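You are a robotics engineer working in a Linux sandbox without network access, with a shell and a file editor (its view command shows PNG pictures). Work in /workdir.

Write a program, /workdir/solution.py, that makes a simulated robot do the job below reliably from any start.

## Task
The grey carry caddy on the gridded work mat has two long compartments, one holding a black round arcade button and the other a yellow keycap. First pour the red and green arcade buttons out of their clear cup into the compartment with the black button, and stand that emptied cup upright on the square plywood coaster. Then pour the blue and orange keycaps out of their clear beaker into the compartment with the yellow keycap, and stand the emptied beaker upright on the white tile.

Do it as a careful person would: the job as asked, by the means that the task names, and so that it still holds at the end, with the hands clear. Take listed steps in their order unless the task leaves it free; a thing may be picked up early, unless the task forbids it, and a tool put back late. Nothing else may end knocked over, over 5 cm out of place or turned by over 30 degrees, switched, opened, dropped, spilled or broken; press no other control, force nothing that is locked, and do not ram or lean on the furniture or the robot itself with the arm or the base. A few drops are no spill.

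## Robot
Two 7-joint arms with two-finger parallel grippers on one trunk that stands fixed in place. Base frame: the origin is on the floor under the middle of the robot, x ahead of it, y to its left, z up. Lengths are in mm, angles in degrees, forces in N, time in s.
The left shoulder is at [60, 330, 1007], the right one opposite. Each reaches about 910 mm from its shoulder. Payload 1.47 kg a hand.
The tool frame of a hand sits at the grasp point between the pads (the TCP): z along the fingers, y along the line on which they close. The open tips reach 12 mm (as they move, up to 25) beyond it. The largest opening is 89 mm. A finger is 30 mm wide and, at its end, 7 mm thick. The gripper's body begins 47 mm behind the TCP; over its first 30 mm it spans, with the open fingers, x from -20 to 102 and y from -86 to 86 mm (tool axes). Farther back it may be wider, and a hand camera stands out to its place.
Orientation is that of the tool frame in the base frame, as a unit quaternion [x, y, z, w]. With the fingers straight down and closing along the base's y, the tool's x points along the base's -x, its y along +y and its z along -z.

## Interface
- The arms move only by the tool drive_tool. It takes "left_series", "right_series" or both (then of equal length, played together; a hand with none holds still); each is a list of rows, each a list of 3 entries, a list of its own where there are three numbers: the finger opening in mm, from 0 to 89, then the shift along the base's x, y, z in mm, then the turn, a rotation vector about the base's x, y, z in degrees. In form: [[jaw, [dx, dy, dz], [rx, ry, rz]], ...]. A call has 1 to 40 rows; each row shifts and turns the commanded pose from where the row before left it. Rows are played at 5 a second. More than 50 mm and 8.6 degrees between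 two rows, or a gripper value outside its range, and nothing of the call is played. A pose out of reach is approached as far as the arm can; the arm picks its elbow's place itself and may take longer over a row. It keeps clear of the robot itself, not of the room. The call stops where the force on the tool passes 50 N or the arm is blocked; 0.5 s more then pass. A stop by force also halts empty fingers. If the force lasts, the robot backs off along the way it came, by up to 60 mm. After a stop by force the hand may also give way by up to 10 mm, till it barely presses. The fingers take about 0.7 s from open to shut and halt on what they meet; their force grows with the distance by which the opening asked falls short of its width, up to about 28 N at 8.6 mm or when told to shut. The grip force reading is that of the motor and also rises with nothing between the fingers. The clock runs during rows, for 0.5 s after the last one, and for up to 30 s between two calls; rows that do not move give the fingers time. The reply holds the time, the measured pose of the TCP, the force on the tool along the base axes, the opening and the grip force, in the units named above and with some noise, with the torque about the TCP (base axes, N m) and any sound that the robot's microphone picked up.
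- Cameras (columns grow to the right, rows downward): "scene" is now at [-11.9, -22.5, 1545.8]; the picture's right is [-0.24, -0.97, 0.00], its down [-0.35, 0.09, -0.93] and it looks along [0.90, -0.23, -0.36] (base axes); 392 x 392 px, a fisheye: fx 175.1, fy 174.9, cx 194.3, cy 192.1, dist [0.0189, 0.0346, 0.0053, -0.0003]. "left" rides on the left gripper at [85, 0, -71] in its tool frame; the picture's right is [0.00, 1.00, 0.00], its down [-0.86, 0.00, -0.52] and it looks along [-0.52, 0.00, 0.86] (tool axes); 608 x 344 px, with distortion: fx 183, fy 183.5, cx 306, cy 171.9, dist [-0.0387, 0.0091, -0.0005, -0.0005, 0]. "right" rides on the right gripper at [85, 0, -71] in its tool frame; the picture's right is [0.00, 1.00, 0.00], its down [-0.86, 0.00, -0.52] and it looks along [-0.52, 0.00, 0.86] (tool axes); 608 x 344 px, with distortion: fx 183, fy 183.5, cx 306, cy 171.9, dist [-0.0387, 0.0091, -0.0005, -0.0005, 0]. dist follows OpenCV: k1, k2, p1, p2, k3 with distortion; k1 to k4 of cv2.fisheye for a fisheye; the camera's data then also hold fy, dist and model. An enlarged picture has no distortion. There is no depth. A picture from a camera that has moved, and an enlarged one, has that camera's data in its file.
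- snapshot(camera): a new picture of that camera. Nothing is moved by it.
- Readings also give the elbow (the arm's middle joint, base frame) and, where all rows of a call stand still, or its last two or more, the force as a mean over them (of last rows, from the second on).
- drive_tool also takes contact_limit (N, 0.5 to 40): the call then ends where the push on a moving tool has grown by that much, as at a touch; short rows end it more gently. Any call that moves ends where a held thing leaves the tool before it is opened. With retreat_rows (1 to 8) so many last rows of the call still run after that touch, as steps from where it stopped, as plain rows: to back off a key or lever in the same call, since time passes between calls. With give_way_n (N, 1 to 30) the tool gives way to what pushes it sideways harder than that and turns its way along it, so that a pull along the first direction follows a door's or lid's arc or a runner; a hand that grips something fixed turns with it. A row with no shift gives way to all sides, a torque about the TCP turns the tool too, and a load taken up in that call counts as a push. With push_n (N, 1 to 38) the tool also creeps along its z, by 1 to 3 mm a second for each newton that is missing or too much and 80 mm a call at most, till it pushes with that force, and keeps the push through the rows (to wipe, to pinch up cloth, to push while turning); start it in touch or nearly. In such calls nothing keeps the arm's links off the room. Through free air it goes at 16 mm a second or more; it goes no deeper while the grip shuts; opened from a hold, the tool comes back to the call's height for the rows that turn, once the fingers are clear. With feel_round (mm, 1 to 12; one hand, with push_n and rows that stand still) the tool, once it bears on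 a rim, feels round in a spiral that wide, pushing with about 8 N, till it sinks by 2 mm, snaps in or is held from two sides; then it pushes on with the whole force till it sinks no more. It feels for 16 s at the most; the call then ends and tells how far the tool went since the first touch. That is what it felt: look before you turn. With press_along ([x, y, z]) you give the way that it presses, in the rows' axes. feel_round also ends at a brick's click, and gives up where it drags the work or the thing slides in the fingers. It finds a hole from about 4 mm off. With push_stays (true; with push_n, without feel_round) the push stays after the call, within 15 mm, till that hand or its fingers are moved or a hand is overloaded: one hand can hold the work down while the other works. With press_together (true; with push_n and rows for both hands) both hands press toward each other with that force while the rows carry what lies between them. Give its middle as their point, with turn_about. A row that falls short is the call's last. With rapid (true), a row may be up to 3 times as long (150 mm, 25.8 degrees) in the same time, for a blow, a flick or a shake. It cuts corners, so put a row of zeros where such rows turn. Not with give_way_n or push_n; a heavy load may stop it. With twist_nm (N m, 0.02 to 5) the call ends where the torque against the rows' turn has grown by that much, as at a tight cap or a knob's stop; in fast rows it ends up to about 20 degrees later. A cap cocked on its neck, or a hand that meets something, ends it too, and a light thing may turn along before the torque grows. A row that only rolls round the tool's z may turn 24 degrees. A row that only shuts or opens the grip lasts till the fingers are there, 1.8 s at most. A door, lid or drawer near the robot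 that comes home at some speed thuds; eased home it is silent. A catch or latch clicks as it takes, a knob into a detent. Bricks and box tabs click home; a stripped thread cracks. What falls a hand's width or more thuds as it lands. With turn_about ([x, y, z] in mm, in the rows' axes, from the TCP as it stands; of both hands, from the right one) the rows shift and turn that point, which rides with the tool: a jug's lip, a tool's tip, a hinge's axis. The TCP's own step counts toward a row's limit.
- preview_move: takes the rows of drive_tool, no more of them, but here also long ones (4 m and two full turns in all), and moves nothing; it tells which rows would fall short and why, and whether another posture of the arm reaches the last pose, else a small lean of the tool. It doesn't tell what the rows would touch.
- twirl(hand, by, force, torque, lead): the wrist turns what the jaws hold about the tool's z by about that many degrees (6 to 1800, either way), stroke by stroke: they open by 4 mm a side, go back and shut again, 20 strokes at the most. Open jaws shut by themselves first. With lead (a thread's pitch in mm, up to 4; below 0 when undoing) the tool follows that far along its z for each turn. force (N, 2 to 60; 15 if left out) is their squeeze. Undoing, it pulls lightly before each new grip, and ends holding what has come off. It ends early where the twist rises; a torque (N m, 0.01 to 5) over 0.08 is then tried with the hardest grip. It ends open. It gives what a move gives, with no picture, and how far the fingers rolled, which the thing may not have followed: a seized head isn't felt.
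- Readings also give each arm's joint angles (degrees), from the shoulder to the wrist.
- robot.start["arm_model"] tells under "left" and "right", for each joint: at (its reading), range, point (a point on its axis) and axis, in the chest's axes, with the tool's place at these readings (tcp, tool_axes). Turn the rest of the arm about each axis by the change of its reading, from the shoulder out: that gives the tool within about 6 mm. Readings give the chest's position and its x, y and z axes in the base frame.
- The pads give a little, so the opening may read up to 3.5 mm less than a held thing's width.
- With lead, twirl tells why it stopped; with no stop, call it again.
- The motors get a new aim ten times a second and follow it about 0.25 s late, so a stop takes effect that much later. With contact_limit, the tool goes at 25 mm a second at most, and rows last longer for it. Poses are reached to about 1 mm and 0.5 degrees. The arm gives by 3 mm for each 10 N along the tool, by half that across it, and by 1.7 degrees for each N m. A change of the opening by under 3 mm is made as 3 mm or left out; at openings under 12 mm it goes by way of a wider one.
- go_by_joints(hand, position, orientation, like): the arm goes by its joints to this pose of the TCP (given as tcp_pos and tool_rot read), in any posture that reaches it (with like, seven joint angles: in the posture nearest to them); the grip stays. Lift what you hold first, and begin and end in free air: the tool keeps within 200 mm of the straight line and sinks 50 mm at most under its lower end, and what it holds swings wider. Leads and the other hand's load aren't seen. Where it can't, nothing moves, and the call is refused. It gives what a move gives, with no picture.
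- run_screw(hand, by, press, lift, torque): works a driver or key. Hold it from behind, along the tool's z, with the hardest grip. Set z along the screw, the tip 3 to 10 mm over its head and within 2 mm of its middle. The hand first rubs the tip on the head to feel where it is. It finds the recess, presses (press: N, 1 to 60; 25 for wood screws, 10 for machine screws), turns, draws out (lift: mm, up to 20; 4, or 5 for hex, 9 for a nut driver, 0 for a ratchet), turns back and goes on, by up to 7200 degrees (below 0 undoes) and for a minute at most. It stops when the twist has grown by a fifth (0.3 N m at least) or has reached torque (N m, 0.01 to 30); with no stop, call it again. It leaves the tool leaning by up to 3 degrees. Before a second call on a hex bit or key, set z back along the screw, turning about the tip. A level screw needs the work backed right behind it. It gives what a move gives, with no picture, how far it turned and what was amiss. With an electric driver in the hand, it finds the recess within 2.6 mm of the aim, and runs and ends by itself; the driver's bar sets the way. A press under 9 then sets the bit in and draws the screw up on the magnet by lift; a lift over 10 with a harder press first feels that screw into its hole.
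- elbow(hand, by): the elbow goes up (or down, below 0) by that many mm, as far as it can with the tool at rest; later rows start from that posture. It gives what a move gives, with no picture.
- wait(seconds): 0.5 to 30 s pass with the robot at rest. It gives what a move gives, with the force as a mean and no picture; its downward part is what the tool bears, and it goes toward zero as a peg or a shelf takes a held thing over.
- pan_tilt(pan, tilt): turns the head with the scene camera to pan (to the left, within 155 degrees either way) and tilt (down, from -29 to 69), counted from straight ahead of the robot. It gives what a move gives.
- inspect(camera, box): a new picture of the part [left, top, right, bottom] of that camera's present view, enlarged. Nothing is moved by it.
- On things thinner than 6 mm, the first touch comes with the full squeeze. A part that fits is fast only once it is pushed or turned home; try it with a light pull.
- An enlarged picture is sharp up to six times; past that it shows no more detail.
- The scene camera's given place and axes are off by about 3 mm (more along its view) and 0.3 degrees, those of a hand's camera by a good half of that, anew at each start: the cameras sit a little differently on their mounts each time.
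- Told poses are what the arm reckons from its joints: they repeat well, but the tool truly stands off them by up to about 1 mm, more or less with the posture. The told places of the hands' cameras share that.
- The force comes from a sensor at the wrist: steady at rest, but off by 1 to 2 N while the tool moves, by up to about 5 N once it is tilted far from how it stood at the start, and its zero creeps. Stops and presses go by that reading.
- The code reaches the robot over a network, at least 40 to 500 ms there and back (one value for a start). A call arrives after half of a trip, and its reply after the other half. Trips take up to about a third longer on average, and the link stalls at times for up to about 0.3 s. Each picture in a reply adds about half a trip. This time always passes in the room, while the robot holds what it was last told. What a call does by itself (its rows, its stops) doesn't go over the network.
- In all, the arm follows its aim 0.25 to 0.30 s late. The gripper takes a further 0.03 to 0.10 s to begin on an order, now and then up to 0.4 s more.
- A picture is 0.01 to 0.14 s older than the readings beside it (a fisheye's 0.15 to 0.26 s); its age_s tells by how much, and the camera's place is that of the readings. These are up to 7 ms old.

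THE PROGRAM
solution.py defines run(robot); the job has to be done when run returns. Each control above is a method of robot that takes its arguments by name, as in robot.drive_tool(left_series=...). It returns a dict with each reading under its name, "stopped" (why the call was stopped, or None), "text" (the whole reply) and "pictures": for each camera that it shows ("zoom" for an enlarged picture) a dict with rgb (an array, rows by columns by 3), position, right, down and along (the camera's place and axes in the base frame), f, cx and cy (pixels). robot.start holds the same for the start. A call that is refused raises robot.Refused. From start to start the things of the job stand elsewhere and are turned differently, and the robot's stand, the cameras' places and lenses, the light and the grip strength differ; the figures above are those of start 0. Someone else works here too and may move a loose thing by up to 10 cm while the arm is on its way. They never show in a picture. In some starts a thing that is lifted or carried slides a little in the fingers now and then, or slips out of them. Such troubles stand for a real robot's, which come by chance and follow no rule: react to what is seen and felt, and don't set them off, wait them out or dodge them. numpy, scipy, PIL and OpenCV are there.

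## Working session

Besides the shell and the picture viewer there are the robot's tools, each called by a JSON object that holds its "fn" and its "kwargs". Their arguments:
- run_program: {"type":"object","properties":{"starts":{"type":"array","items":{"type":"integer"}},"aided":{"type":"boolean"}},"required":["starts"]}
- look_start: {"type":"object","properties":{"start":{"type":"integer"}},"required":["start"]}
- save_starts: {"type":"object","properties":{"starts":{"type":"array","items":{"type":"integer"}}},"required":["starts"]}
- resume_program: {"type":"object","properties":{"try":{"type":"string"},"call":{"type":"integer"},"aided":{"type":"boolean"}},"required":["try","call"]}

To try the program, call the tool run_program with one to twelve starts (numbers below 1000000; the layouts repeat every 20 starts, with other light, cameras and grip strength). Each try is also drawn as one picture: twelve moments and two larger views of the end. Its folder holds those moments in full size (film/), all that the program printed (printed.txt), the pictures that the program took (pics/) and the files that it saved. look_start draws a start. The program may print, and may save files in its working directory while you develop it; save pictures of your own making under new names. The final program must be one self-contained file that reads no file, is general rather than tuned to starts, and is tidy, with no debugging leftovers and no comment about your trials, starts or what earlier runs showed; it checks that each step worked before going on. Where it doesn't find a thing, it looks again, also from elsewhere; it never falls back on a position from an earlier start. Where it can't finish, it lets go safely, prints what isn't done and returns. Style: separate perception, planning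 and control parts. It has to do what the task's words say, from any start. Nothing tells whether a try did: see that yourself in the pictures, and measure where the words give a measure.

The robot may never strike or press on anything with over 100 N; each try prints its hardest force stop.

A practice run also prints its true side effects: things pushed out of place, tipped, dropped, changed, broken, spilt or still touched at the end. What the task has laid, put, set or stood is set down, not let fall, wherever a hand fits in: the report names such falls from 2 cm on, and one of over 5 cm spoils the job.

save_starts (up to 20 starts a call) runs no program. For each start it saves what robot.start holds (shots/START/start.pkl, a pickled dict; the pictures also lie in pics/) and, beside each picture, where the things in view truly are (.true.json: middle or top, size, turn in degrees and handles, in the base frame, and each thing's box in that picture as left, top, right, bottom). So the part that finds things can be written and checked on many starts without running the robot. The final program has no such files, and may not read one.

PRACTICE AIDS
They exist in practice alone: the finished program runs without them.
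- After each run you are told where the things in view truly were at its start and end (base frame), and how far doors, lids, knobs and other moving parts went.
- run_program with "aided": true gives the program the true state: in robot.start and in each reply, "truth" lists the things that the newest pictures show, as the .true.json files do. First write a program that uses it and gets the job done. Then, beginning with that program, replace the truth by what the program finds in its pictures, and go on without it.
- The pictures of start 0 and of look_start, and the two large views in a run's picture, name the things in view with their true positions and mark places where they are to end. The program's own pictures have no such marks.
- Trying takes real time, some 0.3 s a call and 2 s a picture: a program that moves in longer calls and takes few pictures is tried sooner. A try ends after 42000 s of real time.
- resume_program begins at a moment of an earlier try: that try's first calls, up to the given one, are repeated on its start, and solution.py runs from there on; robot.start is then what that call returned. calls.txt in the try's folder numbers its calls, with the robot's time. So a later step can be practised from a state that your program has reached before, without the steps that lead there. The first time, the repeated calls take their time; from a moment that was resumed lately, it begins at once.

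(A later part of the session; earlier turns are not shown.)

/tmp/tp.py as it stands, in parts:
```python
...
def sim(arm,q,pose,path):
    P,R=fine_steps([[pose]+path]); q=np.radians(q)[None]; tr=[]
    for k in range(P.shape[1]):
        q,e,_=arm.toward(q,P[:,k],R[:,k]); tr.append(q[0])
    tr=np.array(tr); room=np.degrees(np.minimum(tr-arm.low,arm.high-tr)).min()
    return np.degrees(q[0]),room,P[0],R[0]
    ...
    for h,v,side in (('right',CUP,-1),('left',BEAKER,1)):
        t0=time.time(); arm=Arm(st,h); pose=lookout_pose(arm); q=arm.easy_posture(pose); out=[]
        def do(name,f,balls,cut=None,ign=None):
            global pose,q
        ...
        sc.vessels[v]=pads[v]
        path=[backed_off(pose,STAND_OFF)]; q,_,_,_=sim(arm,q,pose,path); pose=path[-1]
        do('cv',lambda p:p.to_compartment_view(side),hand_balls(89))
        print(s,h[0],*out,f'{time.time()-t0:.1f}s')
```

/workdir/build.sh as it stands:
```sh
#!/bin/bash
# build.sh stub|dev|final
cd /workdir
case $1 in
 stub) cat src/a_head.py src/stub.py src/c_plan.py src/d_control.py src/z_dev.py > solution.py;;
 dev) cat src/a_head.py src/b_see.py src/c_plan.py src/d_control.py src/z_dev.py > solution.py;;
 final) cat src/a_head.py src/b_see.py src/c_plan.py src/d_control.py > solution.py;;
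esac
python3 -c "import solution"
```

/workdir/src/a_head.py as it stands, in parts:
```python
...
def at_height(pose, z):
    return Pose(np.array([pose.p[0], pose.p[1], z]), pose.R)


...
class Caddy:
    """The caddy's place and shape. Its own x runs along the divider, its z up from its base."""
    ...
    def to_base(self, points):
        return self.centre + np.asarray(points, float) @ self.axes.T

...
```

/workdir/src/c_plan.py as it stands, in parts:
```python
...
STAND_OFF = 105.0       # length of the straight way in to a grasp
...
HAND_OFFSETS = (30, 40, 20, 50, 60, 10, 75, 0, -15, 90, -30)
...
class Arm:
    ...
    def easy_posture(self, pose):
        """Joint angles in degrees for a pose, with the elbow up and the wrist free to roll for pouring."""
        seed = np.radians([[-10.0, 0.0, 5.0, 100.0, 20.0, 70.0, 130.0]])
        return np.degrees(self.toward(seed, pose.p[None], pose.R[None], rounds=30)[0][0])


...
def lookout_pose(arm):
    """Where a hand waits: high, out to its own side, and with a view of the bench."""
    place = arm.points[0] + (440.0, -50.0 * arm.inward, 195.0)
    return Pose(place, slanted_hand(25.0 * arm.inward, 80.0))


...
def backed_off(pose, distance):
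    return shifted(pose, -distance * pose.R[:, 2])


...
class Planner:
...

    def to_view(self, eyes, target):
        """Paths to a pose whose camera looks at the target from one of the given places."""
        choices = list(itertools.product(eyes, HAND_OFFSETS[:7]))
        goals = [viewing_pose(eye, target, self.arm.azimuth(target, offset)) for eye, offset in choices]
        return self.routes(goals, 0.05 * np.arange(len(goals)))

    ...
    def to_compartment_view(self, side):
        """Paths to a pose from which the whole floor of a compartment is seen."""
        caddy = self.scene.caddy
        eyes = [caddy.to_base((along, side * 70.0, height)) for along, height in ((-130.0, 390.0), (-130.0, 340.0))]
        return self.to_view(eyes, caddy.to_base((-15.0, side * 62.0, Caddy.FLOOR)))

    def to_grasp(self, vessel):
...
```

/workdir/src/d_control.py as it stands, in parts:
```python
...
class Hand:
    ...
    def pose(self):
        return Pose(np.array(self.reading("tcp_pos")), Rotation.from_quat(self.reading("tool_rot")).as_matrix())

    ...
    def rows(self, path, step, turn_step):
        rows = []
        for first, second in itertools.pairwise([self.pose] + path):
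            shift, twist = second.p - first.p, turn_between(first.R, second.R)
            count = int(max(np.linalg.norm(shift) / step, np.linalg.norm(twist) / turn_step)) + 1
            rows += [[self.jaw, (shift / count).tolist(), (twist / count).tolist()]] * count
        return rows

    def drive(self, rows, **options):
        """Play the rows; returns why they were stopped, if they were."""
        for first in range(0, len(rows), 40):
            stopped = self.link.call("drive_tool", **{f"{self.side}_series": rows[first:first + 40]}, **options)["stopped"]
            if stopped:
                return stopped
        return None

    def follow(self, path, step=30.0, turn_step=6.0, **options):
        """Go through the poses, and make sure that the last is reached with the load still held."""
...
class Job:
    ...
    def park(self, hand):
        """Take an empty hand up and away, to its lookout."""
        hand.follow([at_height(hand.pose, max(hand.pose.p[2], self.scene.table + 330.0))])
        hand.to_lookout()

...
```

```bash
cd /workdir; cat > showlog.py <<'E'
import sys,json,numpy as np
for l in open(sys.argv[1]+'/log.jsonl'):
    d=json.loads(l)
    if len(sys.argv)>2 and not (int(sys.argv[2])<=d['n']<=int(sys.argv[3])): continue
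    st='>'.join(s for s in d['stack'] if s.split(':')[0] not in ('run','call','drive','do'))
    if 'refused' in d: print(d['n'],d['call'],st,'REFUSED',d['refused']); continue
    h='left' if 'left_series' in d['args'] or d['args'].get('hand')=='left' or d['args'].get('camera')=='left' else 'right'
    if d['call']=='preview_move': print(d['n'],'preview',st,' '.join(d['extra'])[:150]); continue
    print(d['n'],d['call'],st,h[0],d.get('time_s'),d.get(h+'_tcp_pos'),np.round(d.get(h+'_joint angles',[])).astype(int).tolist(),d.get(h+'_opening'),d.get(h+'_wrist_force'),d.get('stopped'),[e[:120] for e in d['extra'] if e and not e.startswith(('truth','picture'))][:3])
E
python3 showlog.py runs/007_start7; ls runs/007_start7 runs/007_start7/pics | head -70
```

```text
1 go_by_joints survey:551>to_lookout:524 l 6.3 [500.2, 380.7, 1202.2] [-10, -9, 0, 90, 6, 91, 146] 88.9 [0.1, -0.1, -0.1] None []
2 go_by_joints survey:551>to_lookout:524 r 12.7 [500.3, -379.6, 1202.1] [-8, -9, -1, 90, 6, 90, 146] 88.9 [0.0, -0.4, 0.1] None []
3 pan_tilt survey:553>overview:544 r 13.8 [500.3, -379.4, 1202.4] [-8, -9, -1, 90, 6, 90, 146] 88.9 [-0.1, -0.2, 0.3] None []
4 inspect survey:553>overview:545>enlarged:450 r None None [] None None None ['1.56 times; it has an f, cx and cy of its own']
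5 snapshot survey:553>overview:545>view:529>view:447 l None None [] None None None ['taken']
6 snapshot survey:553>overview:545>view:529>view:447 r None None [] None None None ['taken']
7 preview pick_up:576>reachable:507 every row is in reach
8 drive_tool pick_up:577>follow:494 r 16.9 [581.9, -435.5, 950.7] [-2, -2, -15, 133, 68, 28, 84] 88.9 [0.6, -0.7, -1.5] None []
9 snapshot pick_up:579>view:529>view:447 r None None [] None None None ['taken']
10 drive_tool pick_up:585>follow:494 r 19.6 [615.4, -419.8, 917.1] [-1, 8, -13, 128, 79, 26, 76] 88.9 [0.9, -0.9, -1.1] None []
11 snapshot pick_up:586>view:529>view:447 r None None [] None None None ['taken']
12 drive_tool pick_up:585>follow:494 r 22.6 [651.4, -406.0, 876.8] [0, 18, -10, 120, 88, 25, 70] 88.9 [0.9, -0.3, -1.0] None []
13 snapshot pick_up:586>view:529>view:447 r None None [] None None None ['taken']
14 drive_tool pick_up:593>set_jaw:513 r 24.1 [651.4, -406.3, 876.8] [0, 18, -10, 120, 88, 25, 70] 74.8 [0.7, -0.9, -0.7] None []
15 drive_tool pick_up:597>follow:494 r 25.8 [650.7, -405.9, 916.8] [1, 13, -12, 121, 78, 25, 80] 74.8 [0.8, -0.8, -2.0] None []
16 snapshot pick_up:599>view:529>view:447 r None None [] None None None ['taken']
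17 preview pour:607>reachable:507 every row is in reach
18 drive_tool pour:608>follow:494 r 29.5 [699.8, -194.6, 1019.4] [8, 17, -5, 100, 54, 46, 95] 74.8 [0.9, -1.0, -1.8] None []
19 pan_tilt pour:609>overview:544 r 30.6 [699.6, -194.9, 1019.4] [8, 17, -5, 100, 54, 46, 95] 74.8 [1.0, -1.0, -1.9] None []
20 inspect pour:609>overview:545>enlarged:450 r None None [] None None None ['1.56 times; it has an f, cx and cy of its own']
21 snapshot pour:609>overview:545>view:529>view:447 l None None [] None None None ['taken']
22 snapshot pour:609>overview:545>view:529>view:447 r None None [] None None None ['taken']
23 drive_tool pour:615>follow:494 r 39.5 [668.0, -198.9, 995.4] [-2, 10, 4, 125, 128, 47, -109] 74.8 [1.3, -0.6, -2.1] None ['heard: thud, thud']
24 drive_tool pour:615>follow:494 r 40.7 [660.6, -200.2, 992.0] [-1, 10, 4, 130, 140, 52, -128] 74.8 [0.9, -0.7, -1.4] None []
25 wait pour:616 r 42.3 [660.6, -200.1, 991.9] [-1, 10, 4, 130, 140, 52, -128] 74.8 [1.0, -0.6, -1.3] None []
26 snapshot pour:617>view:529>view:447 r None None [] None None None ['taken']
27 drive_tool pour:618>follow:494 r 49.2 [699.1, -194.4, 1019.4] [7, 16, -4, 100, 53, 45, 95] 74.8 [0.6, -1.6, -1.8] None []
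28 snapshot pour:619>view:529>view:447 r None None [] None None None ['taken']
29 preview stand:626>reachable:507 every row is in reach
30 drive_tool stand:627>follow:494 r 53.1 [629.9, -524.6, 961.6] [-8, 10, -16, 119, 67, 30, 90] 74.8 [1.3, -0.2, -1.8] None []
31 snapshot stand:628>view:529>view:447 r None None [] None None None ['taken']
32 drive_tool stand:634>follow:494 r 55.0 [677.6, -513.4, 903.9] [-8, 22, -12, 111, 78, 27, 82] 74.8 [1.2, -0.2, -1.5] None []
33 snapshot stand:635>view:529>view:447 r None None [] None None None ['taken']
34 drive_tool stand:640 r 58.4 [678.0, -513.6, 882.1] [-9, 25, -12, 110, 81, 26, 78] 74.8 [1.0, -0.3, -1.0] stopped in row 14 (right hand): the force on the tool changed by as much as was asked; the commanded pose now lies on the row's line, as far along as the tool got []
35 drive_tool stand:642>release:520>set_jaw:513 r 59.9 [678.0, -513.6, 882.2] [-9, 25, -12, 110, 81, 26, 78] 88.9 [1.1, -0.2, -1.7] None []
36 drive_tool stand:643>follow:494 r 61.9 [605.4, -530.6, 955.7] [-9, 7, -16, 123, 68, 30, 86] 88.9 [0.6, 0.1, -1.6] None []
37 snapshot stand:644>view:529>view:447 r None None [] None None None ['taken']
38 drive_tool park:568>follow:494 r 64.0 [605.0, -531.0, 1144.2] [-10, -4, -17, 109, 38, 46, 118] 88.9 [0.7, -0.1, -1.8] None []
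39 go_by_joints park:569>to_lookout:524 r 65.7 [500.1, -379.2, 1202.1] [-11, -9, 2, 90, 6, 90, 146] 88.9 [0.4, -0.4, -0.2] None []
40 preview reachable:507 every row is in reach
41 drive_tool follow:494 r 68.5 [612.1, -134.6, 1120.3] [13, 22, 20, 67, -26, 91, 140] 88.9 [0.3, 0.2, 0.9] None []
42 snapshot view:529>view:447 r None None [] None None None ['taken']
43 drive_tool park:568>follow:494 r 69.5 [611.8, -134.9, 1142.4] [14, 23, 20, 61, -26, 95, 138] 88.9 [0.5, 0.5, 0.2] None []
44 go_by_joints park:569>to_lookout:524 r 71.0 [499.6, -380.6, 1202.4] [-12, -9, 2, 90, 6, 90, 145] 88.9 [0.1, -0.6, -0.5] None []
45 preview pick_up:576>reachable:507 every row is in reach
46 drive_tool pick_up:577>follow:494 l 74.3 [614.3, 195.1, 961.2] [5, 4, 4, 125, 65, 29, 88] 88.9 [0.1, -0.1, 0.1] None []
47 snapshot pick_up:579>view:529>view:447 l None None [] None None None ['taken']
48 drive_tool pick_up:585>follow:494 l 77.2 [638.7, 167.8, 926.4] [6, 12, 6, 120, 71, 24, 83] 88.9 [-0.3, -0.2, 0.0] None []
49 snapshot pick_up:586>view:529>view:447 l None None [] None None None ['taken']
50 drive_tool pick_up:585>follow:494 l 80.1 [665.1, 138.4, 887.0] [8, 22, 8, 113, 75, 20, 79] 88.9 [0.1, -0.2, -0.1] None []
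51 snapshot pick_up:586>view:529>view:447 l None None [] None None None ['taken']
52 drive_tool pick_up:593>set_jaw:513 l 81.8 [665.4, 138.7, 887.3] [8, 22, 8, 113, 76, 20, 79] 68.4 [0.5, 0.7, 0.8] None []
53 drive_tool pick_up:597>follow:494 l 83.5 [665.1, 139.0, 927.5] [9, 18, 6, 114, 68, 23, 88] 68.4 [0.0, 0.0, -1.0] None []
54 snapshot pick_up:599>view:529>view:447 l None None [] None None None ['taken']
55 preview pour:607>reachable:507 every row is in reach
56 drive_tool pour:608>follow:494 l 87.0 [697.4, -51.9, 1029.4] [31, 27, -1, 89, 30, 22, 141] 68.4 [0.0, 0.0, -1.4] None []
57 pan_tilt pour:609>overview:544 r 88.1 [499.9, -379.8, 1202.1] [-12, -9, 2, 90, 6, 90, 145] 88.9 [0.5, 0.0, -0.7] None []
58 inspect pour:609>overview:545>enlarged:450 r None None [] None None None ['1.56 times; it has an f, cx and cy of its own']
59 snapshot pour:609>overview:545>view:529>view:447 l None None [] None None None ['taken']
60 snapshot pour:609>overview:545>view:529>view:447 r None None [] None None None ['taken']
61 drive_tool pour:615>follow:494 l 97.0 [667.9, -51.4, 991.4] [6, 45, 41, 110, 15, -54, 2] 68.4 [-0.1, -0.2, -1.0] None ['heard: thud, thud']
62 drive_tool pour:615>follow:494 l 98.2 [660.5, -52.5, 989.4] [12, 48, 36, 107, 16, -63, -5] 68.4 [-0.6, -0.2, -1.5] None []
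63 wait pour:616 r 99.8 [499.9, -379.8, 1202.1] [-12, -9, 2, 90, 6, 90, 145] 88.9 [0.7, -0.5, -0.5] None []
64 snapshot pour:617>view:529>view:447 l None None [] None None None ['taken']
65 drive_tool pour:618>follow:494 l 106.7 [696.7, -51.9, 1030.5] [32, 27, -3, 89, 31, 22, 140] 68.4 [-0.2, -0.2, -1.1] None []
66 snapshot pour:619>view:529>view:447 l None None [] None None None ['taken']
67 preview stand:626>reachable:507 every row is in reach
68 drive_tool stand:627>follow:494 l 110.4 [502.8, 214.8, 973.3] [19, -19, -10, 147, 60, 27, 91] 68.4 [-0.3, -0.2, -1.2] None []
69 snapshot stand:628>view:529>view:447 l None None [] None None None ['taken']
70 drive_tool stand:634>follow:494 l 112.3 [537.0, 176.7, 917.2] [25, -3, -10, 140, 81, 23, 74] 68.4 [-0.2, -0.1, -0.8] None []
71 snapshot stand:635>view:529>view:447 l None None [] None None None ['taken']
72 drive_tool stand:640 l 115.9 [537.8, 176.5, 894.4] [25, 0, -10, 139, 89, 23, 67] 68.4 [0.2, -0.4, -0.1] stopped in row 15 (left hand): the force on the tool changed by as much as was asked; the commanded pose now lies on the row's line, as far along as the tool got []
73 drive_tool stand:642>release:520>set_jaw:513 l 117.4 [537.8, 176.5, 894.4] [25, 0, -10, 139, 89, 23, 67] 88.9 [-0.3, -0.2, -0.1] None []
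74 drive_tool stand:643>follow:494 l 119.4 [487.0, 232.5, 968.4] [16, -22, -11, 151, 60, 29, 89] 88.9 [-0.1, -0.2, -0.2] None []
75 snapshot stand:644>view:529>view:447 l None None [] None None None ['taken']
76 drive_tool park:568>follow:494 l 121.3 [487.2, 231.5, 1143.2] [6, -31, -4, 132, 38, 52, 117] 88.9 [-0.2, -0.1, 0.0] None []
77 go_by_joints park:569>to_lookout:524 l 123.0 [500.2, 381.3, 1201.8] [-7, -9, -2, 90, 5, 91, 146] 88.9 [-0.2, -0.6, 0.2] None []
78 preview reachable:507 every row is in reach
79 drive_tool follow:494 l 128.4 [583.7, -116.3, 1062.1] [44, 52, 24, 30, -47, 98, 127] 88.9 [-0.2, -0.4, -0.3] None []
80 snapshot view:529>view:447 l None None [] None None None ['taken']
81 drive_tool park:568>follow:494 l 130.6 [582.4, -115.4, 1070.0] [47, 56, 21, 21, -46, 101, 124] 88.9 [0.3, -0.3, -0.2] None ['left hand out of reach, approached as far as the arm can: row 1 (row 1: the arm is stretched; short by 19.0 mm and 0.0 d']
82 pan_tilt overview:544 r 131.7 [499.9, -379.8, 1202.1] [-12, -9, 2, 90, 6, 90, 145] 88.9 [0.5, -0.3, -0.6] None []
83 inspect overview:545>enlarged:450 r None None [] None None None ['1.56 times; it has an f, cx and cy of its own']
84 snapshot overview:545>view:529>view:447 l None None [] None None None ['taken']
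85 snapshot overview:545>view:529>view:447 r None None [] None None None ['taken']
runs/007_start7:
calls.txt
film
film.png
log.jsonl
pics
printed.txt
solution.py

runs/007_start7/pics:
000_left.json
000_left.png
000_right.json
000_right.png
000_scene.json
000_scene.png
006_zoom.json
006_zoom.png
007_left.json
007_left.png
008_right.json
008_right.png
011_right.json
011_right.png
014_right.json
014_right.png
016_right.json
016_right.png
020_right.json
020_right.png
024_zoom.json
024_zoom.png
025_left.json
025_left.png
026_right.json
026_right.png
032_right.json
032_right.png
035_right.json
035_right.png
038_right.json
038_right.png
041_right.json
041_right.png
046_right.json
046_right.png
052_right.json
052_right.png
058_left.json
058_left.png
060_left.json
060_left.png
063_left.json
063_left.png
066_left.json
066_left.png
071_zoom.json
071_zoom.png
072_left.json
072_left.png
073_right.json
073_right.png
078_left.json
078_left.png
081_left.json
081_left.png
084_left.json
084_left.png
086_left.json
086_left.png
```

View /workdir/runs/007_start7/film.png

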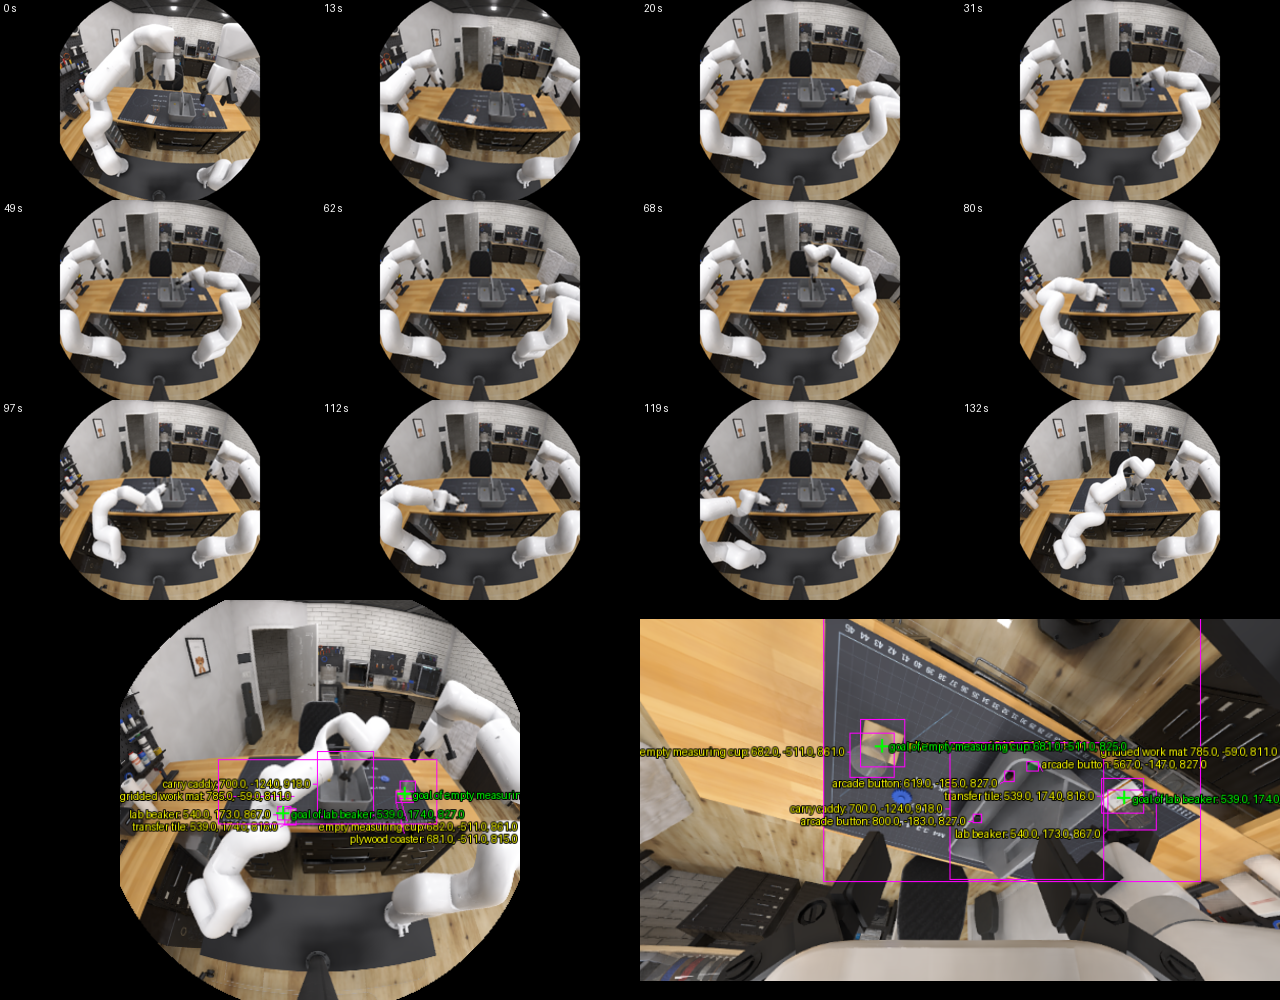

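```bash
cd /workdir; python3 - <<'E'
s=open('src/c_plan.py').read()
s=s.replace('''    def to_view(self, eyes, target):
        """Paths to a pose whose camera looks at the target from one of the given places."""
        choices = list(itertools.product(eyes, HAND_OFFSETS[:7]))
''','''    def to_view(self, eyes, target, offsets=HAND_OFFSETS[:7]):
        """Paths to a pose whose camera looks at the target from one of the given places."""
        choices = list(itertools.product(eyes, offsets))
''')
s=s.replace('''        eyes = [caddy.to_base((along, side * 70.0, height)) for along, height in ((-130.0, 390.0), (-130.0, 340.0))]
        return self.to_view(eyes, caddy.to_base((-15.0, side * 62.0, Caddy.FLOOR)))
''','''        eyes = [caddy.to_base((-120.0, side * 70.0, height)) for height in (400.0, 360.0)]
        return self.to_view(eyes, caddy.to_base((-20.0, side * 62.0, Caddy.FLOOR)), (180, 165, 195, 150, 210))
''')
open('src/c_plan.py','w').write(s)
t=open('/tmp/tp.py').read()
t=t.replace("""        path=[backed_off(pose,STAND_OFF)]; q,_,_,_=sim(arm,q,pose,path); pose=path[-1]
""","""        pose=lookout_pose(arm); q=arm.easy_posture(pose); out=[]
""").replace("        print(s,h[0],*out","        print(s,h[0],q,pose.p,*out")
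open('/tmp/tp2.py','w').write(t)
s=open('src/d_control.py').read()
s=s.replace("hand.follow([at_height(hand.pose, max(hand.pose.p[2], self.scene.table + 330.0))])","hand.drive(hand.rows([at_height(hand.pose, max(hand.pose.p[2], self.scene.table + 330.0))], 30.0, 6.0))")
open('src/d_control.py','w').write(s)
E
python3 /tmp/tp2.py; ./build.sh stub
```

```text
0 r [  7.  12.  21.  90. -25.  54.  52.] [ 657. -104. 1109.] cv: az-27 room33 gap73 0.7s
0 l [ 10.  18.  25.  84. -25.  53.  34.] [ 656.   27. 1108.] cv: az-20 room33 gap83 0.7s
1 r [ 16. -16.  15. 120. -17.  51.  50.] [ 507. -108. 1109.] cv: az-30 room33 gap75 0.7s
1 l [ 17.  -6.  23. 110. -21.  53.  52.] [ 506.   16. 1108.] cv: az-34 room32 gap76 0.7s
2 r [  8. -17.   7. 121. -15.  49.  47.] [ 549. -233. 1110.] cv: az-22 room33 gap70 0.7s
2 l [ 19.  16.  31.  86. -30.  57.  37.] [ 548.  -99. 1109.] cv: az-27 room33 gap91 0.6s
3 r [ 15.   0.  25. 104. -24.  54.  53.] [ 542.  -15. 1108.] cv: az-33 room32 gap75 0.7s
3 l [ 13.  -9.  17. 114. -18.  50.  50.] [ 543.  106. 1109.] cv: az-29 room33 gap75 0.6s
4 r [ 15.   3.  26. 100. -26.  55.  54.] [ 544.    5. 1108.] cv: az-34 room32 gap76 0.6s
4 l [ 12. -11.  15. 115. -18.  50.  49.] [ 545.  126. 1109.] cv: az-28 room33 gap74 0.7s
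5 r [ 20. -19.  18. 122. -17.  52.  50.] [ 464.  -64. 1108.] cv: az-34 room33 gap75 0.6s
5 l [ 20. -18.  18. 122. -17.  52.  50.] [ 464.   64. 1108.] cv: az-34 room33 gap75 0.6s
6 r [ 20. -18.  18. 122. -17.  52.  50.] [ 464.  -64. 1108.] cv: az-34 room33 gap75 0.7s
6 l [ 20. -18.  18. 122. -17.  52.  50.] [ 464.   64. 1108.] cv: az-34 room33 gap75 0.6s
7 r [ 11. -14.  11. 119. -16.  49.  48.] [ 547. -174. 1109.] cv: az-26 room33 gap71 0.6s
7 l [ 17.   6.  26.  98. -23.  51.  34.] [ 547.  -38. 1109.] cv: az-25 room33 gap88 0.7s
8 r [ 15.   1.  25. 103. -24.  54.  53.] [ 544.  -11. 1108.] cv: az-33 room32 gap75 0.7s
8 l [ 13.  -9.  16. 114. -18.  50.  50.] [ 545.  111. 1109.] cv: az-29 room33 gap75 0.6s
9 r [ 11.   5.  23.  99. -24.  53.  53.] [ 595.  -56. 1109.] cv: az-30 room33 gap74 0.6s
9 l [ 11.   4.  22. 100. -24.  53.  52.] [ 595.   62. 1109.] cv: az-30 room33 gap74 0.6s
10 r [ 12. -10.  15. 115. -18.  50.  50.] [ 545. -122. 1109.] cv: az-28 room33 gap74 0.7s
10 l [ 15.   3.  26. 101. -25.  55.  54.] [ 544.   -1. 1108.] cv: az-33 room32 gap76 0.7s
11 r [  5.  -7.  10. 112. -16.  49.  47.] [ 599. -224. 1110.] cv: az-22 room33 gap70 0.7s
11 l [ 19.  23.  31.  77. -33.  59.  37.] [ 597.  -92. 1109.] cv: az-25 room33 gap89 0.7s
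12 r [ 13.  -9.  17. 114. -18.  50.  50.] [ 545. -107. 1109.] cv: az-29 room33 gap75 0.7s
12 l [ 15.   1.  25. 103. -24.  54.  53.] [ 544.   14. 1108.] cv: az-33 room32 gap75 0.7s
13 r [ 11.   3.  22. 101. -24.  53.  52.] [ 587.  -60. 1109.] cv: az-30 room33 gap74 0.6s
13 l [ 11.   3.  22. 101. -24.  53.  52.] [ 587.   59. 1109.] cv: az-30 room33 gap74 0.7s
14 r [  9. -16.   7. 121. -15.  49.  47.] [ 549. -228. 1110.] cv: az-23 room33 gap70 0.7s
14 l [ 19.  15.  31.  88. -29.  56.  37.] [ 548.  -93. 1109.] cv: az-27 room33 gap91 0.6s
15 r [ 19. -22.  14. 125. -16.  52.  50.] [ 474. -109. 1109.] cv: az-31 room33 gap74 0.7s
15 l [ 20. -11.  22. 115. -19.  53.  52.] [ 473.   18. 1108.] cv: az-35 room33 gap77 0.7s
16 r [ 12. -12.  14. 116. -17.  50.  49.] [ 546. -139. 1109.] cv: az-27 room33 gap73 0.6s
16 l [ 16.   5.  28.  98. -27.  56.  55.] [ 544.  -18. 1108.] cv: az-34 room32 gap77 0.6s
17 r [ 10. -15.  10. 119. -16.  49.  48.] [ 547. -190. 1109.] cv: az-25 room33 gap70 0.6s
17 l [ 17.   8.  27.  95. -24.  52.  35.] [ 547.  -54. 1109.] cv: az-26 room33 gap89 0.6s
18 r [ 16.   6.  29.  97. -28.  56.  55.] [ 544.   29. 1108.] cv: az-34 room32 gap77 0.7s
18 l [ 12. -12.  13. 117. -17.  50.  49.] [ 546.  150. 1109.] cv: az-27 room33 gap73 0.6s
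19 r [ 15. -23.  10. 126. -15.  51.  49.] [ 496. -171. 1109.] cv: az-27 room33 gap72 0.7s
19 l [ 19.   1.  29. 102. -26.  56.  55.] [ 494.  -47. 1108.] cv: az-37 room32 gap80 0.7s
```

{"fn": "run_program", "kwargs": {"starts": [8,9,10,11,13,14,15,16,17,18,19,20], "aided": true}}

```text
start 8: the program ran to its end; ended at 142 s after 82 calls; force stops 0; side effects: none; picture: runs/008_start8/film.png
truly, at the start (base frame, mm): empty measuring cup middle [655.0, -225.0, 856.0], turned -90.0 degrees; caddy top [700.0, -4.0, 817.0], turned 0.0 degrees; arcade button middle [655.0, -212.0, 827.0], turned -90.0 degrees; arcade button middle [655.0, -238.0, 827.0], turned -90.0 degrees; plywood coaster middle [550.0, -178.0, 815.0], turned -91.0 degrees; lab beaker middle [668.0, 315.0, 860.0], turned 0.0 degrees; caddy top [700.0, 113.0, 817.0], turned 0.0 degrees; transfer tile middle [550.0, 462.0, 816.0], turned -55.0 degrees
truly, at the end (base frame, mm): empty measuring cup middle [552.0, -179.0, 861.0], turned -83.0 degrees; caddy top [700.0, -4.0, 817.0], turned 0.0 degrees; arcade button middle [567.0, -3.0, 827.0], turned -171.0 degrees; plywood coaster middle [550.0, -178.0, 815.0], turned -91.0 degrees; lab beaker middle [550.0, 461.0, 867.0], turned 6.0 degrees; caddy top [700.0, 113.0, 817.0], turned 0.0 degrees; keycap middle [589.0, 107.0, 822.0], turned -73.0 degrees; keycap middle [580.0, 129.0, 822.0], turned -57.0 degrees; transfer tile middle [550.0, 462.0, 816.0], turned -55.0 degrees
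truly, parts that move: wide cabinet first drawer slides from 0 (shut) to 317 (open) mm: 0 at the start, 0 to 0 on the way, 0 at the end; middle cabinet first drawer slides from 0 (shut) to 383 (open) mm: 0 at the start, 0 to 0 on the way, 0 at the end; middle cabinet second drawer slides from 0 (shut) to 383 (open) mm: -0 at the start, -0 to -0 on the way, -0 at the end

start 9: the program ran to its end; ended at 141 s after 82 calls; force stops 0; side effects: none; picture: runs/008_start9/film.png
truly, at the start (base frame, mm): empty measuring cup middle [705.0, -276.0, 856.0], turned -90.0 degrees; caddy top [750.0, -55.0, 817.0], turned 0.0 degrees; arcade button middle [705.0, -263.0, 827.0], turned -90.0 degrees; arcade button middle [705.0, -289.0, 827.0], turned -90.0 degrees; plywood coaster middle [576.0, -388.0, 815.0], turned 160.0 degrees; lab beaker middle [718.0, 264.0, 860.0], turned 0.0 degrees; caddy top [750.0, 62.0, 817.0], turned 0.0 degrees; transfer tile middle [570.0, 273.0, 816.0], turned 1.0 degrees
truly, at the end (base frame, mm): empty measuring cup middle [576.0, -388.0, 861.0], turned -102.0 degrees; caddy top [750.0, -55.0, 817.0], turned 0.0 degrees; arcade button middle [669.0, -93.0, 827.0], turned -158.0 degrees; arcade button middle [600.0, -37.0, 827.0], turned -104.0 degrees; plywood coaster middle [576.0, -388.0, 815.0], turned 160.0 degrees; lab beaker middle [569.0, 273.0, 867.0], turned -1.0 degrees; caddy top [750.0, 62.0, 817.0], turned 0.0 degrees; keycap middle [710.0, 67.0, 822.0], turned -3.0 degrees; keycap middle [627.0, 60.0, 826.0], turned -157.0 degrees; transfer tile middle [570.0, 273.0, 816.0], turned 1.0 degrees
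truly, parts that move: wide cabinet first drawer slides from 0 (shut) to 317 (open) mm: 0 at the start, 0 to 0 on the way, 0 at the end; middle cabinet first drawer slides from 0 (shut) to 383 (open) mm: 0 at the start, 0 to 0 on the way, 0 at the end; middle cabinet second drawer slides from 0 (shut) to 383 (open) mm: -0 at the start, -0 to -0 on the way, -0 at the end

start 10: the program ran to its end; ended at 151 s after 82 calls; force stops 0; side effects: none; picture: runs/008_start10/film.png
truly, at the start (base frame, mm): empty measuring cup middle [655.0, -347.0, 856.0], turned -90.0 degrees; caddy top [700.0, -126.0, 817.0], turned 0.0 degrees; arcade button middle [655.0, -334.0, 827.0], turned -90.0 degrees; arcade button middle [655.0, -360.0, 827.0], turned -90.0 degrees; plywood coaster middle [521.0, -449.0, 815.0], turned 30.0 degrees; lab beaker middle [668.0, 193.0, 860.0], turned 0.0 degrees; caddy top [700.0, -9.0, 817.0], turned 0.0 degrees; transfer tile middle [569.0, 356.0, 816.0], turned 5.0 degrees
truly, at the end (base frame, mm): empty measuring cup middle [519.0, -451.0, 861.0], turned -96.0 degrees; caddy top [700.0, -126.0, 817.0], turned 0.0 degrees; arcade button middle [557.0, -143.0, 827.0], turned 178.0 degrees; arcade button middle [574.0, -124.0, 827.0], turned -124.0 degrees; plywood coaster middle [521.0, -449.0, 815.0], turned 30.0 degrees; lab beaker middle [569.0, 357.0, 867.0], turned 5.0 degrees; caddy top [700.0, -9.0, 817.0], turned 0.0 degrees; keycap middle [593.0, -41.0, 822.0], turned -85.0 degrees; keycap middle [662.0, 32.0, 822.0], turned -75.0 degrees; transfer tile middle [569.0, 356.0, 816.0], turned 5.0 degrees
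truly, parts that move: wide cabinet first drawer slides from 0 (shut) to 317 (open) mm: 0 at the start, 0 to 0 on the way, 0 at the end; middle cabinet first drawer slides from 0 (shut) to 383 (open) mm: 0 at the start, 0 to 0 on the way, 0 at the end; middle cabinet second drawer slides from 0 (shut) to 383 (open) mm: -0 at the start, -0 to -0 on the way, -0 at the end

start 11: the program ran to its end; ended at 176 s after 82 calls; force stops 0; side effects: none; picture: runs/008_start11/film.png
truly, at the start (base frame, mm): empty measuring cup middle [705.0, -459.0, 856.0], turned -90.0 degrees; caddy top [750.0, -238.0, 817.0], turned 0.0 degrees; arcade button middle [705.0, -446.0, 827.0], turned -90.0 degrees; arcade button middle [705.0, -472.0, 827.0], turned -90.0 degrees; plywood coaster middle [595.0, -553.0, 815.0], turned -116.0 degrees; lab beaker middle [718.0, 81.0, 860.0], turned 0.0 degrees; caddy top [750.0, -121.0, 817.0], turned 0.0 degrees; transfer tile middle [698.0, 243.0, 816.0], turned 67.0 degrees
truly, at the end (base frame, mm): empty measuring cup middle [596.0, -554.0, 861.0], turned -101.0 degrees; caddy top [750.0, -237.0, 817.0], turned 0.0 degrees; arcade button middle [665.0, -241.0, 827.0], turned -67.0 degrees; plywood coaster middle [595.0, -553.0, 815.0], turned -116.0 degrees; lab beaker middle [698.0, 243.0, 867.0], turned 14.0 degrees; caddy top [750.0, -120.0, 817.0], turned 0.0 degrees; keycap middle [600.0, -142.0, 822.0], turned 15.0 degrees; keycap middle [623.0, -127.0, 826.0], turned 64.0 degrees; transfer tile middle [698.0, 243.0, 816.0], turned 67.0 degrees
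truly, parts that move: end cabinet first drawer slides from 0 (shut) to 383 (open) mm: 0 at the start, 0 to 0 on the way, 0 at the end; wide cabinet first drawer slides from 0 (shut) to 317 (open) mm: 0 at the start, 0 to 0 on the way, 0 at the end; middle cabinet first drawer slides from 0 (shut) to 383 (open) mm: 0 at the start, 0 to 0 on the way, 0 at the end; middle cabinet second drawer slides from 0 (shut) to 383 (open) mm: -0 at the start, -0 to -0 on the way, -0 at the end

start 13: the program ran to its end; ended at 165 s after 82 calls; force stops 0; side effects: none; picture: runs/008_start13/film.png
truly, at the start (base frame, mm): empty measuring cup middle [697.0, -280.0, 856.0], turned -90.0 degrees; caddy top [742.0, -59.0, 817.0], turned 0.0 degrees; arcade button middle [697.0, -267.0, 827.0], turned -90.0 degrees; arcade button middle [697.0, -293.0, 827.0], turned -90.0 degrees; plywood coaster middle [563.0, -426.0, 815.0], turned 16.0 degrees; lab beaker middle [710.0, 260.0, 860.0], turned 0.0 degrees; caddy top [742.0, 58.0, 817.0], turned 0.0 degrees; transfer tile middle [725.0, 455.0, 816.0], turned 38.0 degrees
truly, at the end (base frame, mm): empty measuring cup middle [562.0, -427.0, 861.0], turned -95.0 degrees; caddy top [742.0, -59.0, 817.0], turned 0.0 degrees; arcade button middle [622.0, -81.0, 827.0], turned -31.0 degrees; plywood coaster middle [563.0, -426.0, 815.0], turned 16.0 degrees; lab beaker middle [726.0, 454.0, 867.0], turned 18.0 degrees; caddy top [742.0, 58.0, 817.0], turned 0.0 degrees; keycap middle [608.0, 98.0, 822.0], turned 99.0 degrees; keycap middle [598.0, 32.0, 822.0], turned 156.0 degrees; transfer tile middle [725.0, 455.0, 816.0], turned 38.0 degrees
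truly, parts that move: wide cabinet first drawer slides from 0 (shut) to 317 (open) mm: 0 at the start, 0 to 0 on the way, 0 at the end; middle cabinet first drawer slides from 0 (shut) to 383 (open) mm: 0 at the start, 0 to 0 on the way, 0 at the end; middle cabinet second drawer slides from 0 (shut) to 383 (open) mm: -0 at the start, -0 to -0 on the way, -0 at the end

start 14: the program ran to its end; ended at 172 s after 82 calls; force stops 0; side effects: none; picture: runs/008_start14/film.png
truly, at the start (base frame, mm): empty measuring cup middle [655.0, -463.0, 856.0], turned -90.0 degrees; caddy top [700.0, -242.0, 817.0], turned 0.0 degrees; arcade button middle [655.0, -450.0, 827.0], turned -90.0 degrees; arcade button middle [655.0, -476.0, 827.0], turned -90.0 degrees; plywood coaster middle [528.0, -465.0, 815.0], turned 158.0 degrees; lab beaker middle [668.0, 77.0, 860.0], turned 0.0 degrees; caddy top [700.0, -125.0, 817.0], turned 0.0 degrees; transfer tile middle [565.0, 153.0, 816.0], turned 91.0 degrees
truly, at the end (base frame, mm): empty measuring cup middle [524.0, -468.0, 861.0], turned -80.0 degrees; caddy top [700.0, -242.0, 817.0], turned 0.0 degrees; arcade button middle [616.0, -220.0, 827.0], turned 126.0 degrees; arcade button middle [666.0, -249.0, 827.0], turned -58.0 degrees; plywood coaster middle [528.0, -465.0, 815.0], turned 158.0 degrees; lab beaker middle [573.0, 145.0, 867.0], turned -2.0 degrees; caddy top [700.0, -125.0, 817.0], turned 0.0 degrees; keycap middle [556.0, -95.0, 822.0], turned 124.0 degrees; keycap middle [630.0, -96.0, 822.0], turned 49.0 degrees; transfer tile middle [565.0, 153.0, 816.0], turned 91.0 degrees; carry caddy middle [700.0, -183.0, 918.0], turned 0.0 degrees
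truly, parts that move: end cabinet first drawer slides from 0 (shut) to 383 (open) mm: 0 at the start, 0 to 0 on the way, 0 at the end; wide cabinet first drawer slides from 0 (shut) to 317 (open) mm: 0 at the start, 0 to 0 on the way, 0 at the end; middle cabinet first drawer slides from 0 (shut) to 383 (open) mm: 0 at the start, 0 to 0 on the way, 0 at the end

start 15: the program ran to its end; ended at 155 s after 82 calls; force stops 0; side effects: none; picture: runs/008_start15/film.png
truly, at the start (base frame, mm): empty measuring cup middle [584.0, -330.0, 856.0], turned -90.0 degrees; caddy top [629.0, -109.0, 817.0], turned 0.0 degrees; arcade button middle [584.0, -317.0, 827.0], turned -90.0 degrees; arcade button middle [584.0, -343.0, 827.0], turned -90.0 degrees; plywood coaster middle [629.0, -435.0, 815.0], turned -89.0 degrees; lab beaker middle [597.0, 210.0, 860.0], turned 0.0 degrees; caddy top [629.0, 8.0, 817.0], turned 0.0 degrees; transfer tile middle [445.0, 253.0, 816.0], turned -81.0 degrees
truly, at the end (base frame, mm): empty measuring cup middle [629.0, -436.0, 861.0], turned -111.0 degrees; caddy top [629.0, -109.0, 817.0], turned 0.0 degrees; arcade button middle [487.0, -106.0, 827.0], turned 163.0 degrees; arcade button middle [483.0, -75.0, 827.0], turned -164.0 degrees; plywood coaster middle [629.0, -435.0, 815.0], turned -89.0 degrees; lab beaker middle [446.0, 254.0, 867.0], turned -8.0 degrees; caddy top [629.0, 8.0, 817.0], turned 0.0 degrees; keycap middle [524.0, -27.0, 822.0], turned 60.0 degrees; keycap middle [491.0, -4.0, 822.0], turned 61.0 degrees; transfer tile middle [445.0, 253.0, 816.0], turned -81.0 degrees
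truly, parts that move: wide cabinet first drawer slides from 0 (shut) to 317 (open) mm: 0 at the start, 0 to 0 on the way, 0 at the end; middle cabinet first drawer slides from 0 (shut) to 383 (open) mm: 0 at the start, 0 to 0 on the way, 0 at the end; middle cabinet second drawer slides from 0 (shut) to 383 (open) mm: -0 at the start, -0 to -0 on the way, -0 at the end

start 16: the program ran to its end; ended at 137 s after 82 calls; force stops 0; side effects: none; picture: runs/008_start16/film.png
truly, at the start (base frame, mm): empty measuring cup middle [655.0, -365.0, 856.0], turned -90.0 degrees; caddy top [700.0, -144.0, 817.0], turned 0.0 degrees; arcade button middle [655.0, -352.0, 827.0], turned -90.0 degrees; arcade button middle [655.0, -378.0, 827.0], turned -90.0 degrees; plywood coaster middle [521.0, -323.0, 815.0], turned -153.0 degrees; lab beaker middle [668.0, 175.0, 860.0], turned 0.0 degrees; caddy top [700.0, -27.0, 817.0], turned 0.0 degrees; transfer tile middle [531.0, 208.0, 816.0], turned -55.0 degrees
truly, at the end (base frame, mm): empty measuring cup middle [518.0, -327.0, 861.0], turned -80.0 degrees; caddy top [700.0, -143.0, 817.0], turned 0.0 degrees; arcade button middle [559.0, -177.0, 827.0], turned 163.0 degrees; plywood coaster middle [521.0, -323.0, 815.0], turned -153.0 degrees; lab beaker middle [534.0, 204.0, 867.0], turned -10.0 degrees; caddy top [700.0, -26.0, 817.0], turned 0.0 degrees; keycap middle [634.0, -68.0, 822.0], turned -2.0 degrees; keycap middle [686.0, -16.0, 822.0], turned -161.0 degrees; transfer tile middle [531.0, 208.0, 816.0], turned -55.0 degrees
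truly, parts that move: wide cabinet first drawer slides from 0 (shut) to 317 (open) mm: 0 at the start, 0 to 0 on the way, 0 at the end; middle cabinet first drawer slides from 0 (shut) to 383 (open) mm: 0 at the start, 0 to 0 on the way, 0 at the end

start 17: the program ran to its end; ended at 149 s after 82 calls; force stops 0; side effects: none; picture: runs/008_start17/film.png
truly, at the start (base frame, mm): empty measuring cup middle [655.0, -421.0, 856.0], turned -90.0 degrees; caddy top [700.0, -200.0, 817.0], turned 0.0 degrees; arcade button middle [655.0, -408.0, 827.0], turned -90.0 degrees; arcade button middle [655.0, -434.0, 827.0], turned -90.0 degrees; plywood coaster middle [536.0, -429.0, 815.0], turned 154.0 degrees; lab beaker middle [668.0, 119.0, 860.0], turned 0.0 degrees; caddy top [700.0, -83.0, 817.0], turned 0.0 degrees; transfer tile middle [540.0, 192.0, 816.0], turned 66.0 degrees
truly, at the end (base frame, mm): empty measuring cup middle [537.0, -430.0, 861.0], turned -83.0 degrees; caddy top [700.0, -200.0, 817.0], turned 0.0 degrees; arcade button middle [570.0, -237.0, 827.0], turned -57.0 degrees; arcade button middle [660.0, -222.0, 827.0], turned -157.0 degrees; plywood coaster middle [536.0, -429.0, 815.0], turned 154.0 degrees; lab beaker middle [540.0, 192.0, 867.0], turned -1.0 degrees; caddy top [700.0, -83.0, 817.0], turned 0.0 degrees; keycap middle [573.0, -119.0, 822.0], turned 161.0 degrees; keycap middle [554.0, -93.0, 822.0], turned 3.0 degrees; transfer tile middle [540.0, 192.0, 816.0], turned 66.0 degrees
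truly, parts that move: wide cabinet first drawer slides from 0 (shut) to 317 (open) mm: 0 at the start, 0 to 0 on the way, 0 at the end; end cabinet first drawer slides from 0 (shut) to 383 (open) mm: 0 at the start, 0 to 0 on the way, 0 at the end; middle cabinet first drawer slides from 0 (shut) to 383 (open) mm: 0 at the start, 0 to 0 on the way, 0 at the end

start 18: the program ran to its end; ended at 142 s after 82 calls; force stops 0; side effects: none; picture: runs/008_start18/film.png
truly, at the start (base frame, mm): empty measuring cup middle [655.0, -183.0, 856.0], turned -90.0 degrees; caddy top [700.0, 39.0, 817.0], turned 0.0 degrees; plywood coaster middle [515.0, -253.0, 815.0], turned -98.0 degrees; lab beaker middle [668.0, 357.0, 860.0], turned 0.0 degrees; caddy top [700.0, 156.0, 817.0], turned 0.0 degrees; transfer tile middle [693.0, 490.0, 816.0], turned -110.0 degrees
truly, at the end (base frame, mm): empty measuring cup middle [512.0, -258.0, 861.0], turned -82.0 degrees; caddy top [700.0, 38.0, 817.0], turned 0.0 degrees; arcade button middle [724.0, 66.0, 827.0], turned 15.0 degrees; arcade button middle [708.0, 7.0, 827.0], turned -91.0 degrees; plywood coaster middle [515.0, -253.0, 815.0], turned -98.0 degrees; lab beaker middle [695.0, 489.0, 867.0], turned 1.0 degrees; caddy top [700.0, 155.0, 817.0], turned 0.0 degrees; keycap middle [583.0, 124.0, 822.0], turned 115.0 degrees; keycap middle [579.0, 143.0, 822.0], turned -155.0 degrees; transfer tile middle [693.0, 490.0, 816.0], turned -110.0 degrees
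truly, parts that move: wide cabinet first drawer slides from 0 (shut) to 317 (open) mm: 0 at the start, 0 to 0 on the way, 0 at the end; middle cabinet first drawer slides from 0 (shut) to 383 (open) mm: 0 at the start, 0 to 0 on the way, 0 at the end; middle cabinet second drawer slides from 0 (shut) to 383 (open) mm: -0 at the start, -0 to -0 on the way, -0 at the end

start 19: the program ran to its end; ended at 142 s after 82 calls; force stops 0; side effects: none; picture: runs/008_start19/film.png
truly, at the start (base frame, mm): empty measuring cup middle [605.0, -399.0, 856.0], turned -90.0 degrees; caddy top [650.0, -178.0, 817.0], turned 0.0 degrees; arcade button middle [605.0, -386.0, 827.0], turned -90.0 degrees; arcade button middle [605.0, -412.0, 827.0], turned -90.0 degrees; plywood coaster middle [530.0, -543.0, 815.0], turned 17.0 degrees; lab beaker middle [618.0, 141.0, 860.0], turned 0.0 degrees; caddy top [650.0, -61.0, 817.0], turned 0.0 degrees; transfer tile middle [539.0, 282.0, 816.0], turned 97.0 degrees
truly, at the end (base frame, mm): empty measuring cup middle [530.0, -542.0, 861.0], turned -108.0 degrees; caddy top [650.0, -178.0, 817.0], turned 0.0 degrees; arcade button middle [545.0, -185.0, 827.0], turned 86.0 degrees; arcade button middle [591.0, -214.0, 827.0], turned -86.0 degrees; plywood coaster middle [530.0, -543.0, 815.0], turned 17.0 degrees; lab beaker middle [549.0, 277.0, 867.0], turned -1.0 degrees; caddy top [650.0, -61.0, 817.0], turned 0.0 degrees; keycap middle [511.0, -48.0, 822.0], turned 41.0 degrees; keycap middle [543.0, -87.0, 822.0], turned 55.0 degrees; transfer tile middle [539.0, 282.0, 816.0], turned 97.0 degrees; carry caddy middle [650.0, -119.0, 918.0], turned 0.0 degrees
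truly, parts that move: end cabinet first drawer slides from 0 (shut) to 383 (open) mm: 0 at the start, 0 to 0 on the way, 0 at the end; wide cabinet first drawer slides from 0 (shut) to 317 (open) mm: 0 at the start, 0 to 0 on the way, 0 at the end; end cabinet second drawer slides from 0 (shut) to 383 (open) mm: 0 at the start, 0 to 0 on the way, 0 at the end; middle cabinet first drawer slides from 0 (shut) to 383 (open) mm: 0 at the start, 0 to 0 on the way, 0 at the end

start 20: the program ran to its end; ended at 153 s after 82 calls; force stops 0; side effects: none; picture: runs/008_start20/film.png
truly, at the start (base frame, mm): empty measuring cup middle [766.0, -330.0, 856.0], turned -90.0 degrees; caddy top [811.0, -109.0, 817.0], turned 0.0 degrees; arcade button middle [766.0, -317.0, 827.0], turned -90.0 degrees; arcade button middle [766.0, -343.0, 827.0], turned -90.0 degrees; plywood coaster middle [645.0, -347.0, 815.0], turned -156.0 degrees; lab beaker middle [779.0, 210.0, 860.0], turned 0.0 degrees; caddy top [811.0, 8.0, 817.0], turned 0.0 degrees; transfer tile middle [727.0, 345.0, 816.0], turned 161.0 degrees
truly, at the end (base frame, mm): empty measuring cup middle [644.0, -348.0, 861.0], turned -91.0 degrees; caddy top [811.0, -109.0, 817.0], turned 0.0 degrees; arcade button middle [821.0, -67.0, 827.0], turned -68.0 degrees; arcade button middle [918.0, -139.0, 827.0], turned -140.0 degrees; plywood coaster middle [645.0, -347.0, 815.0], turned -156.0 degrees; lab beaker middle [727.0, 345.0, 867.0], turned 11.0 degrees; caddy top [811.0, 8.0, 817.0], turned 0.0 degrees; keycap middle [683.0, 21.0, 822.0], turned 38.0 degrees; keycap middle [677.0, -1.0, 822.0], turned 128.0 degrees; transfer tile middle [727.0, 345.0, 816.0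], turned 161.0 degrees
truly, parts that move: wide cabinet first drawer slides from 0 (shut) to 317 (open) mm: 0 at the start, 0 to 0 on the way, 0 at the end; middle cabinet first drawer slides from 0 (shut) to 383 (open) mm: 0 at the start, 0 to 0 on the way, 0 at the end; middle cabinet second drawer slides from 0 (shut) to 383 (open) mm: -0 at the start, -0 to -0 on the way, -0 at the end
```

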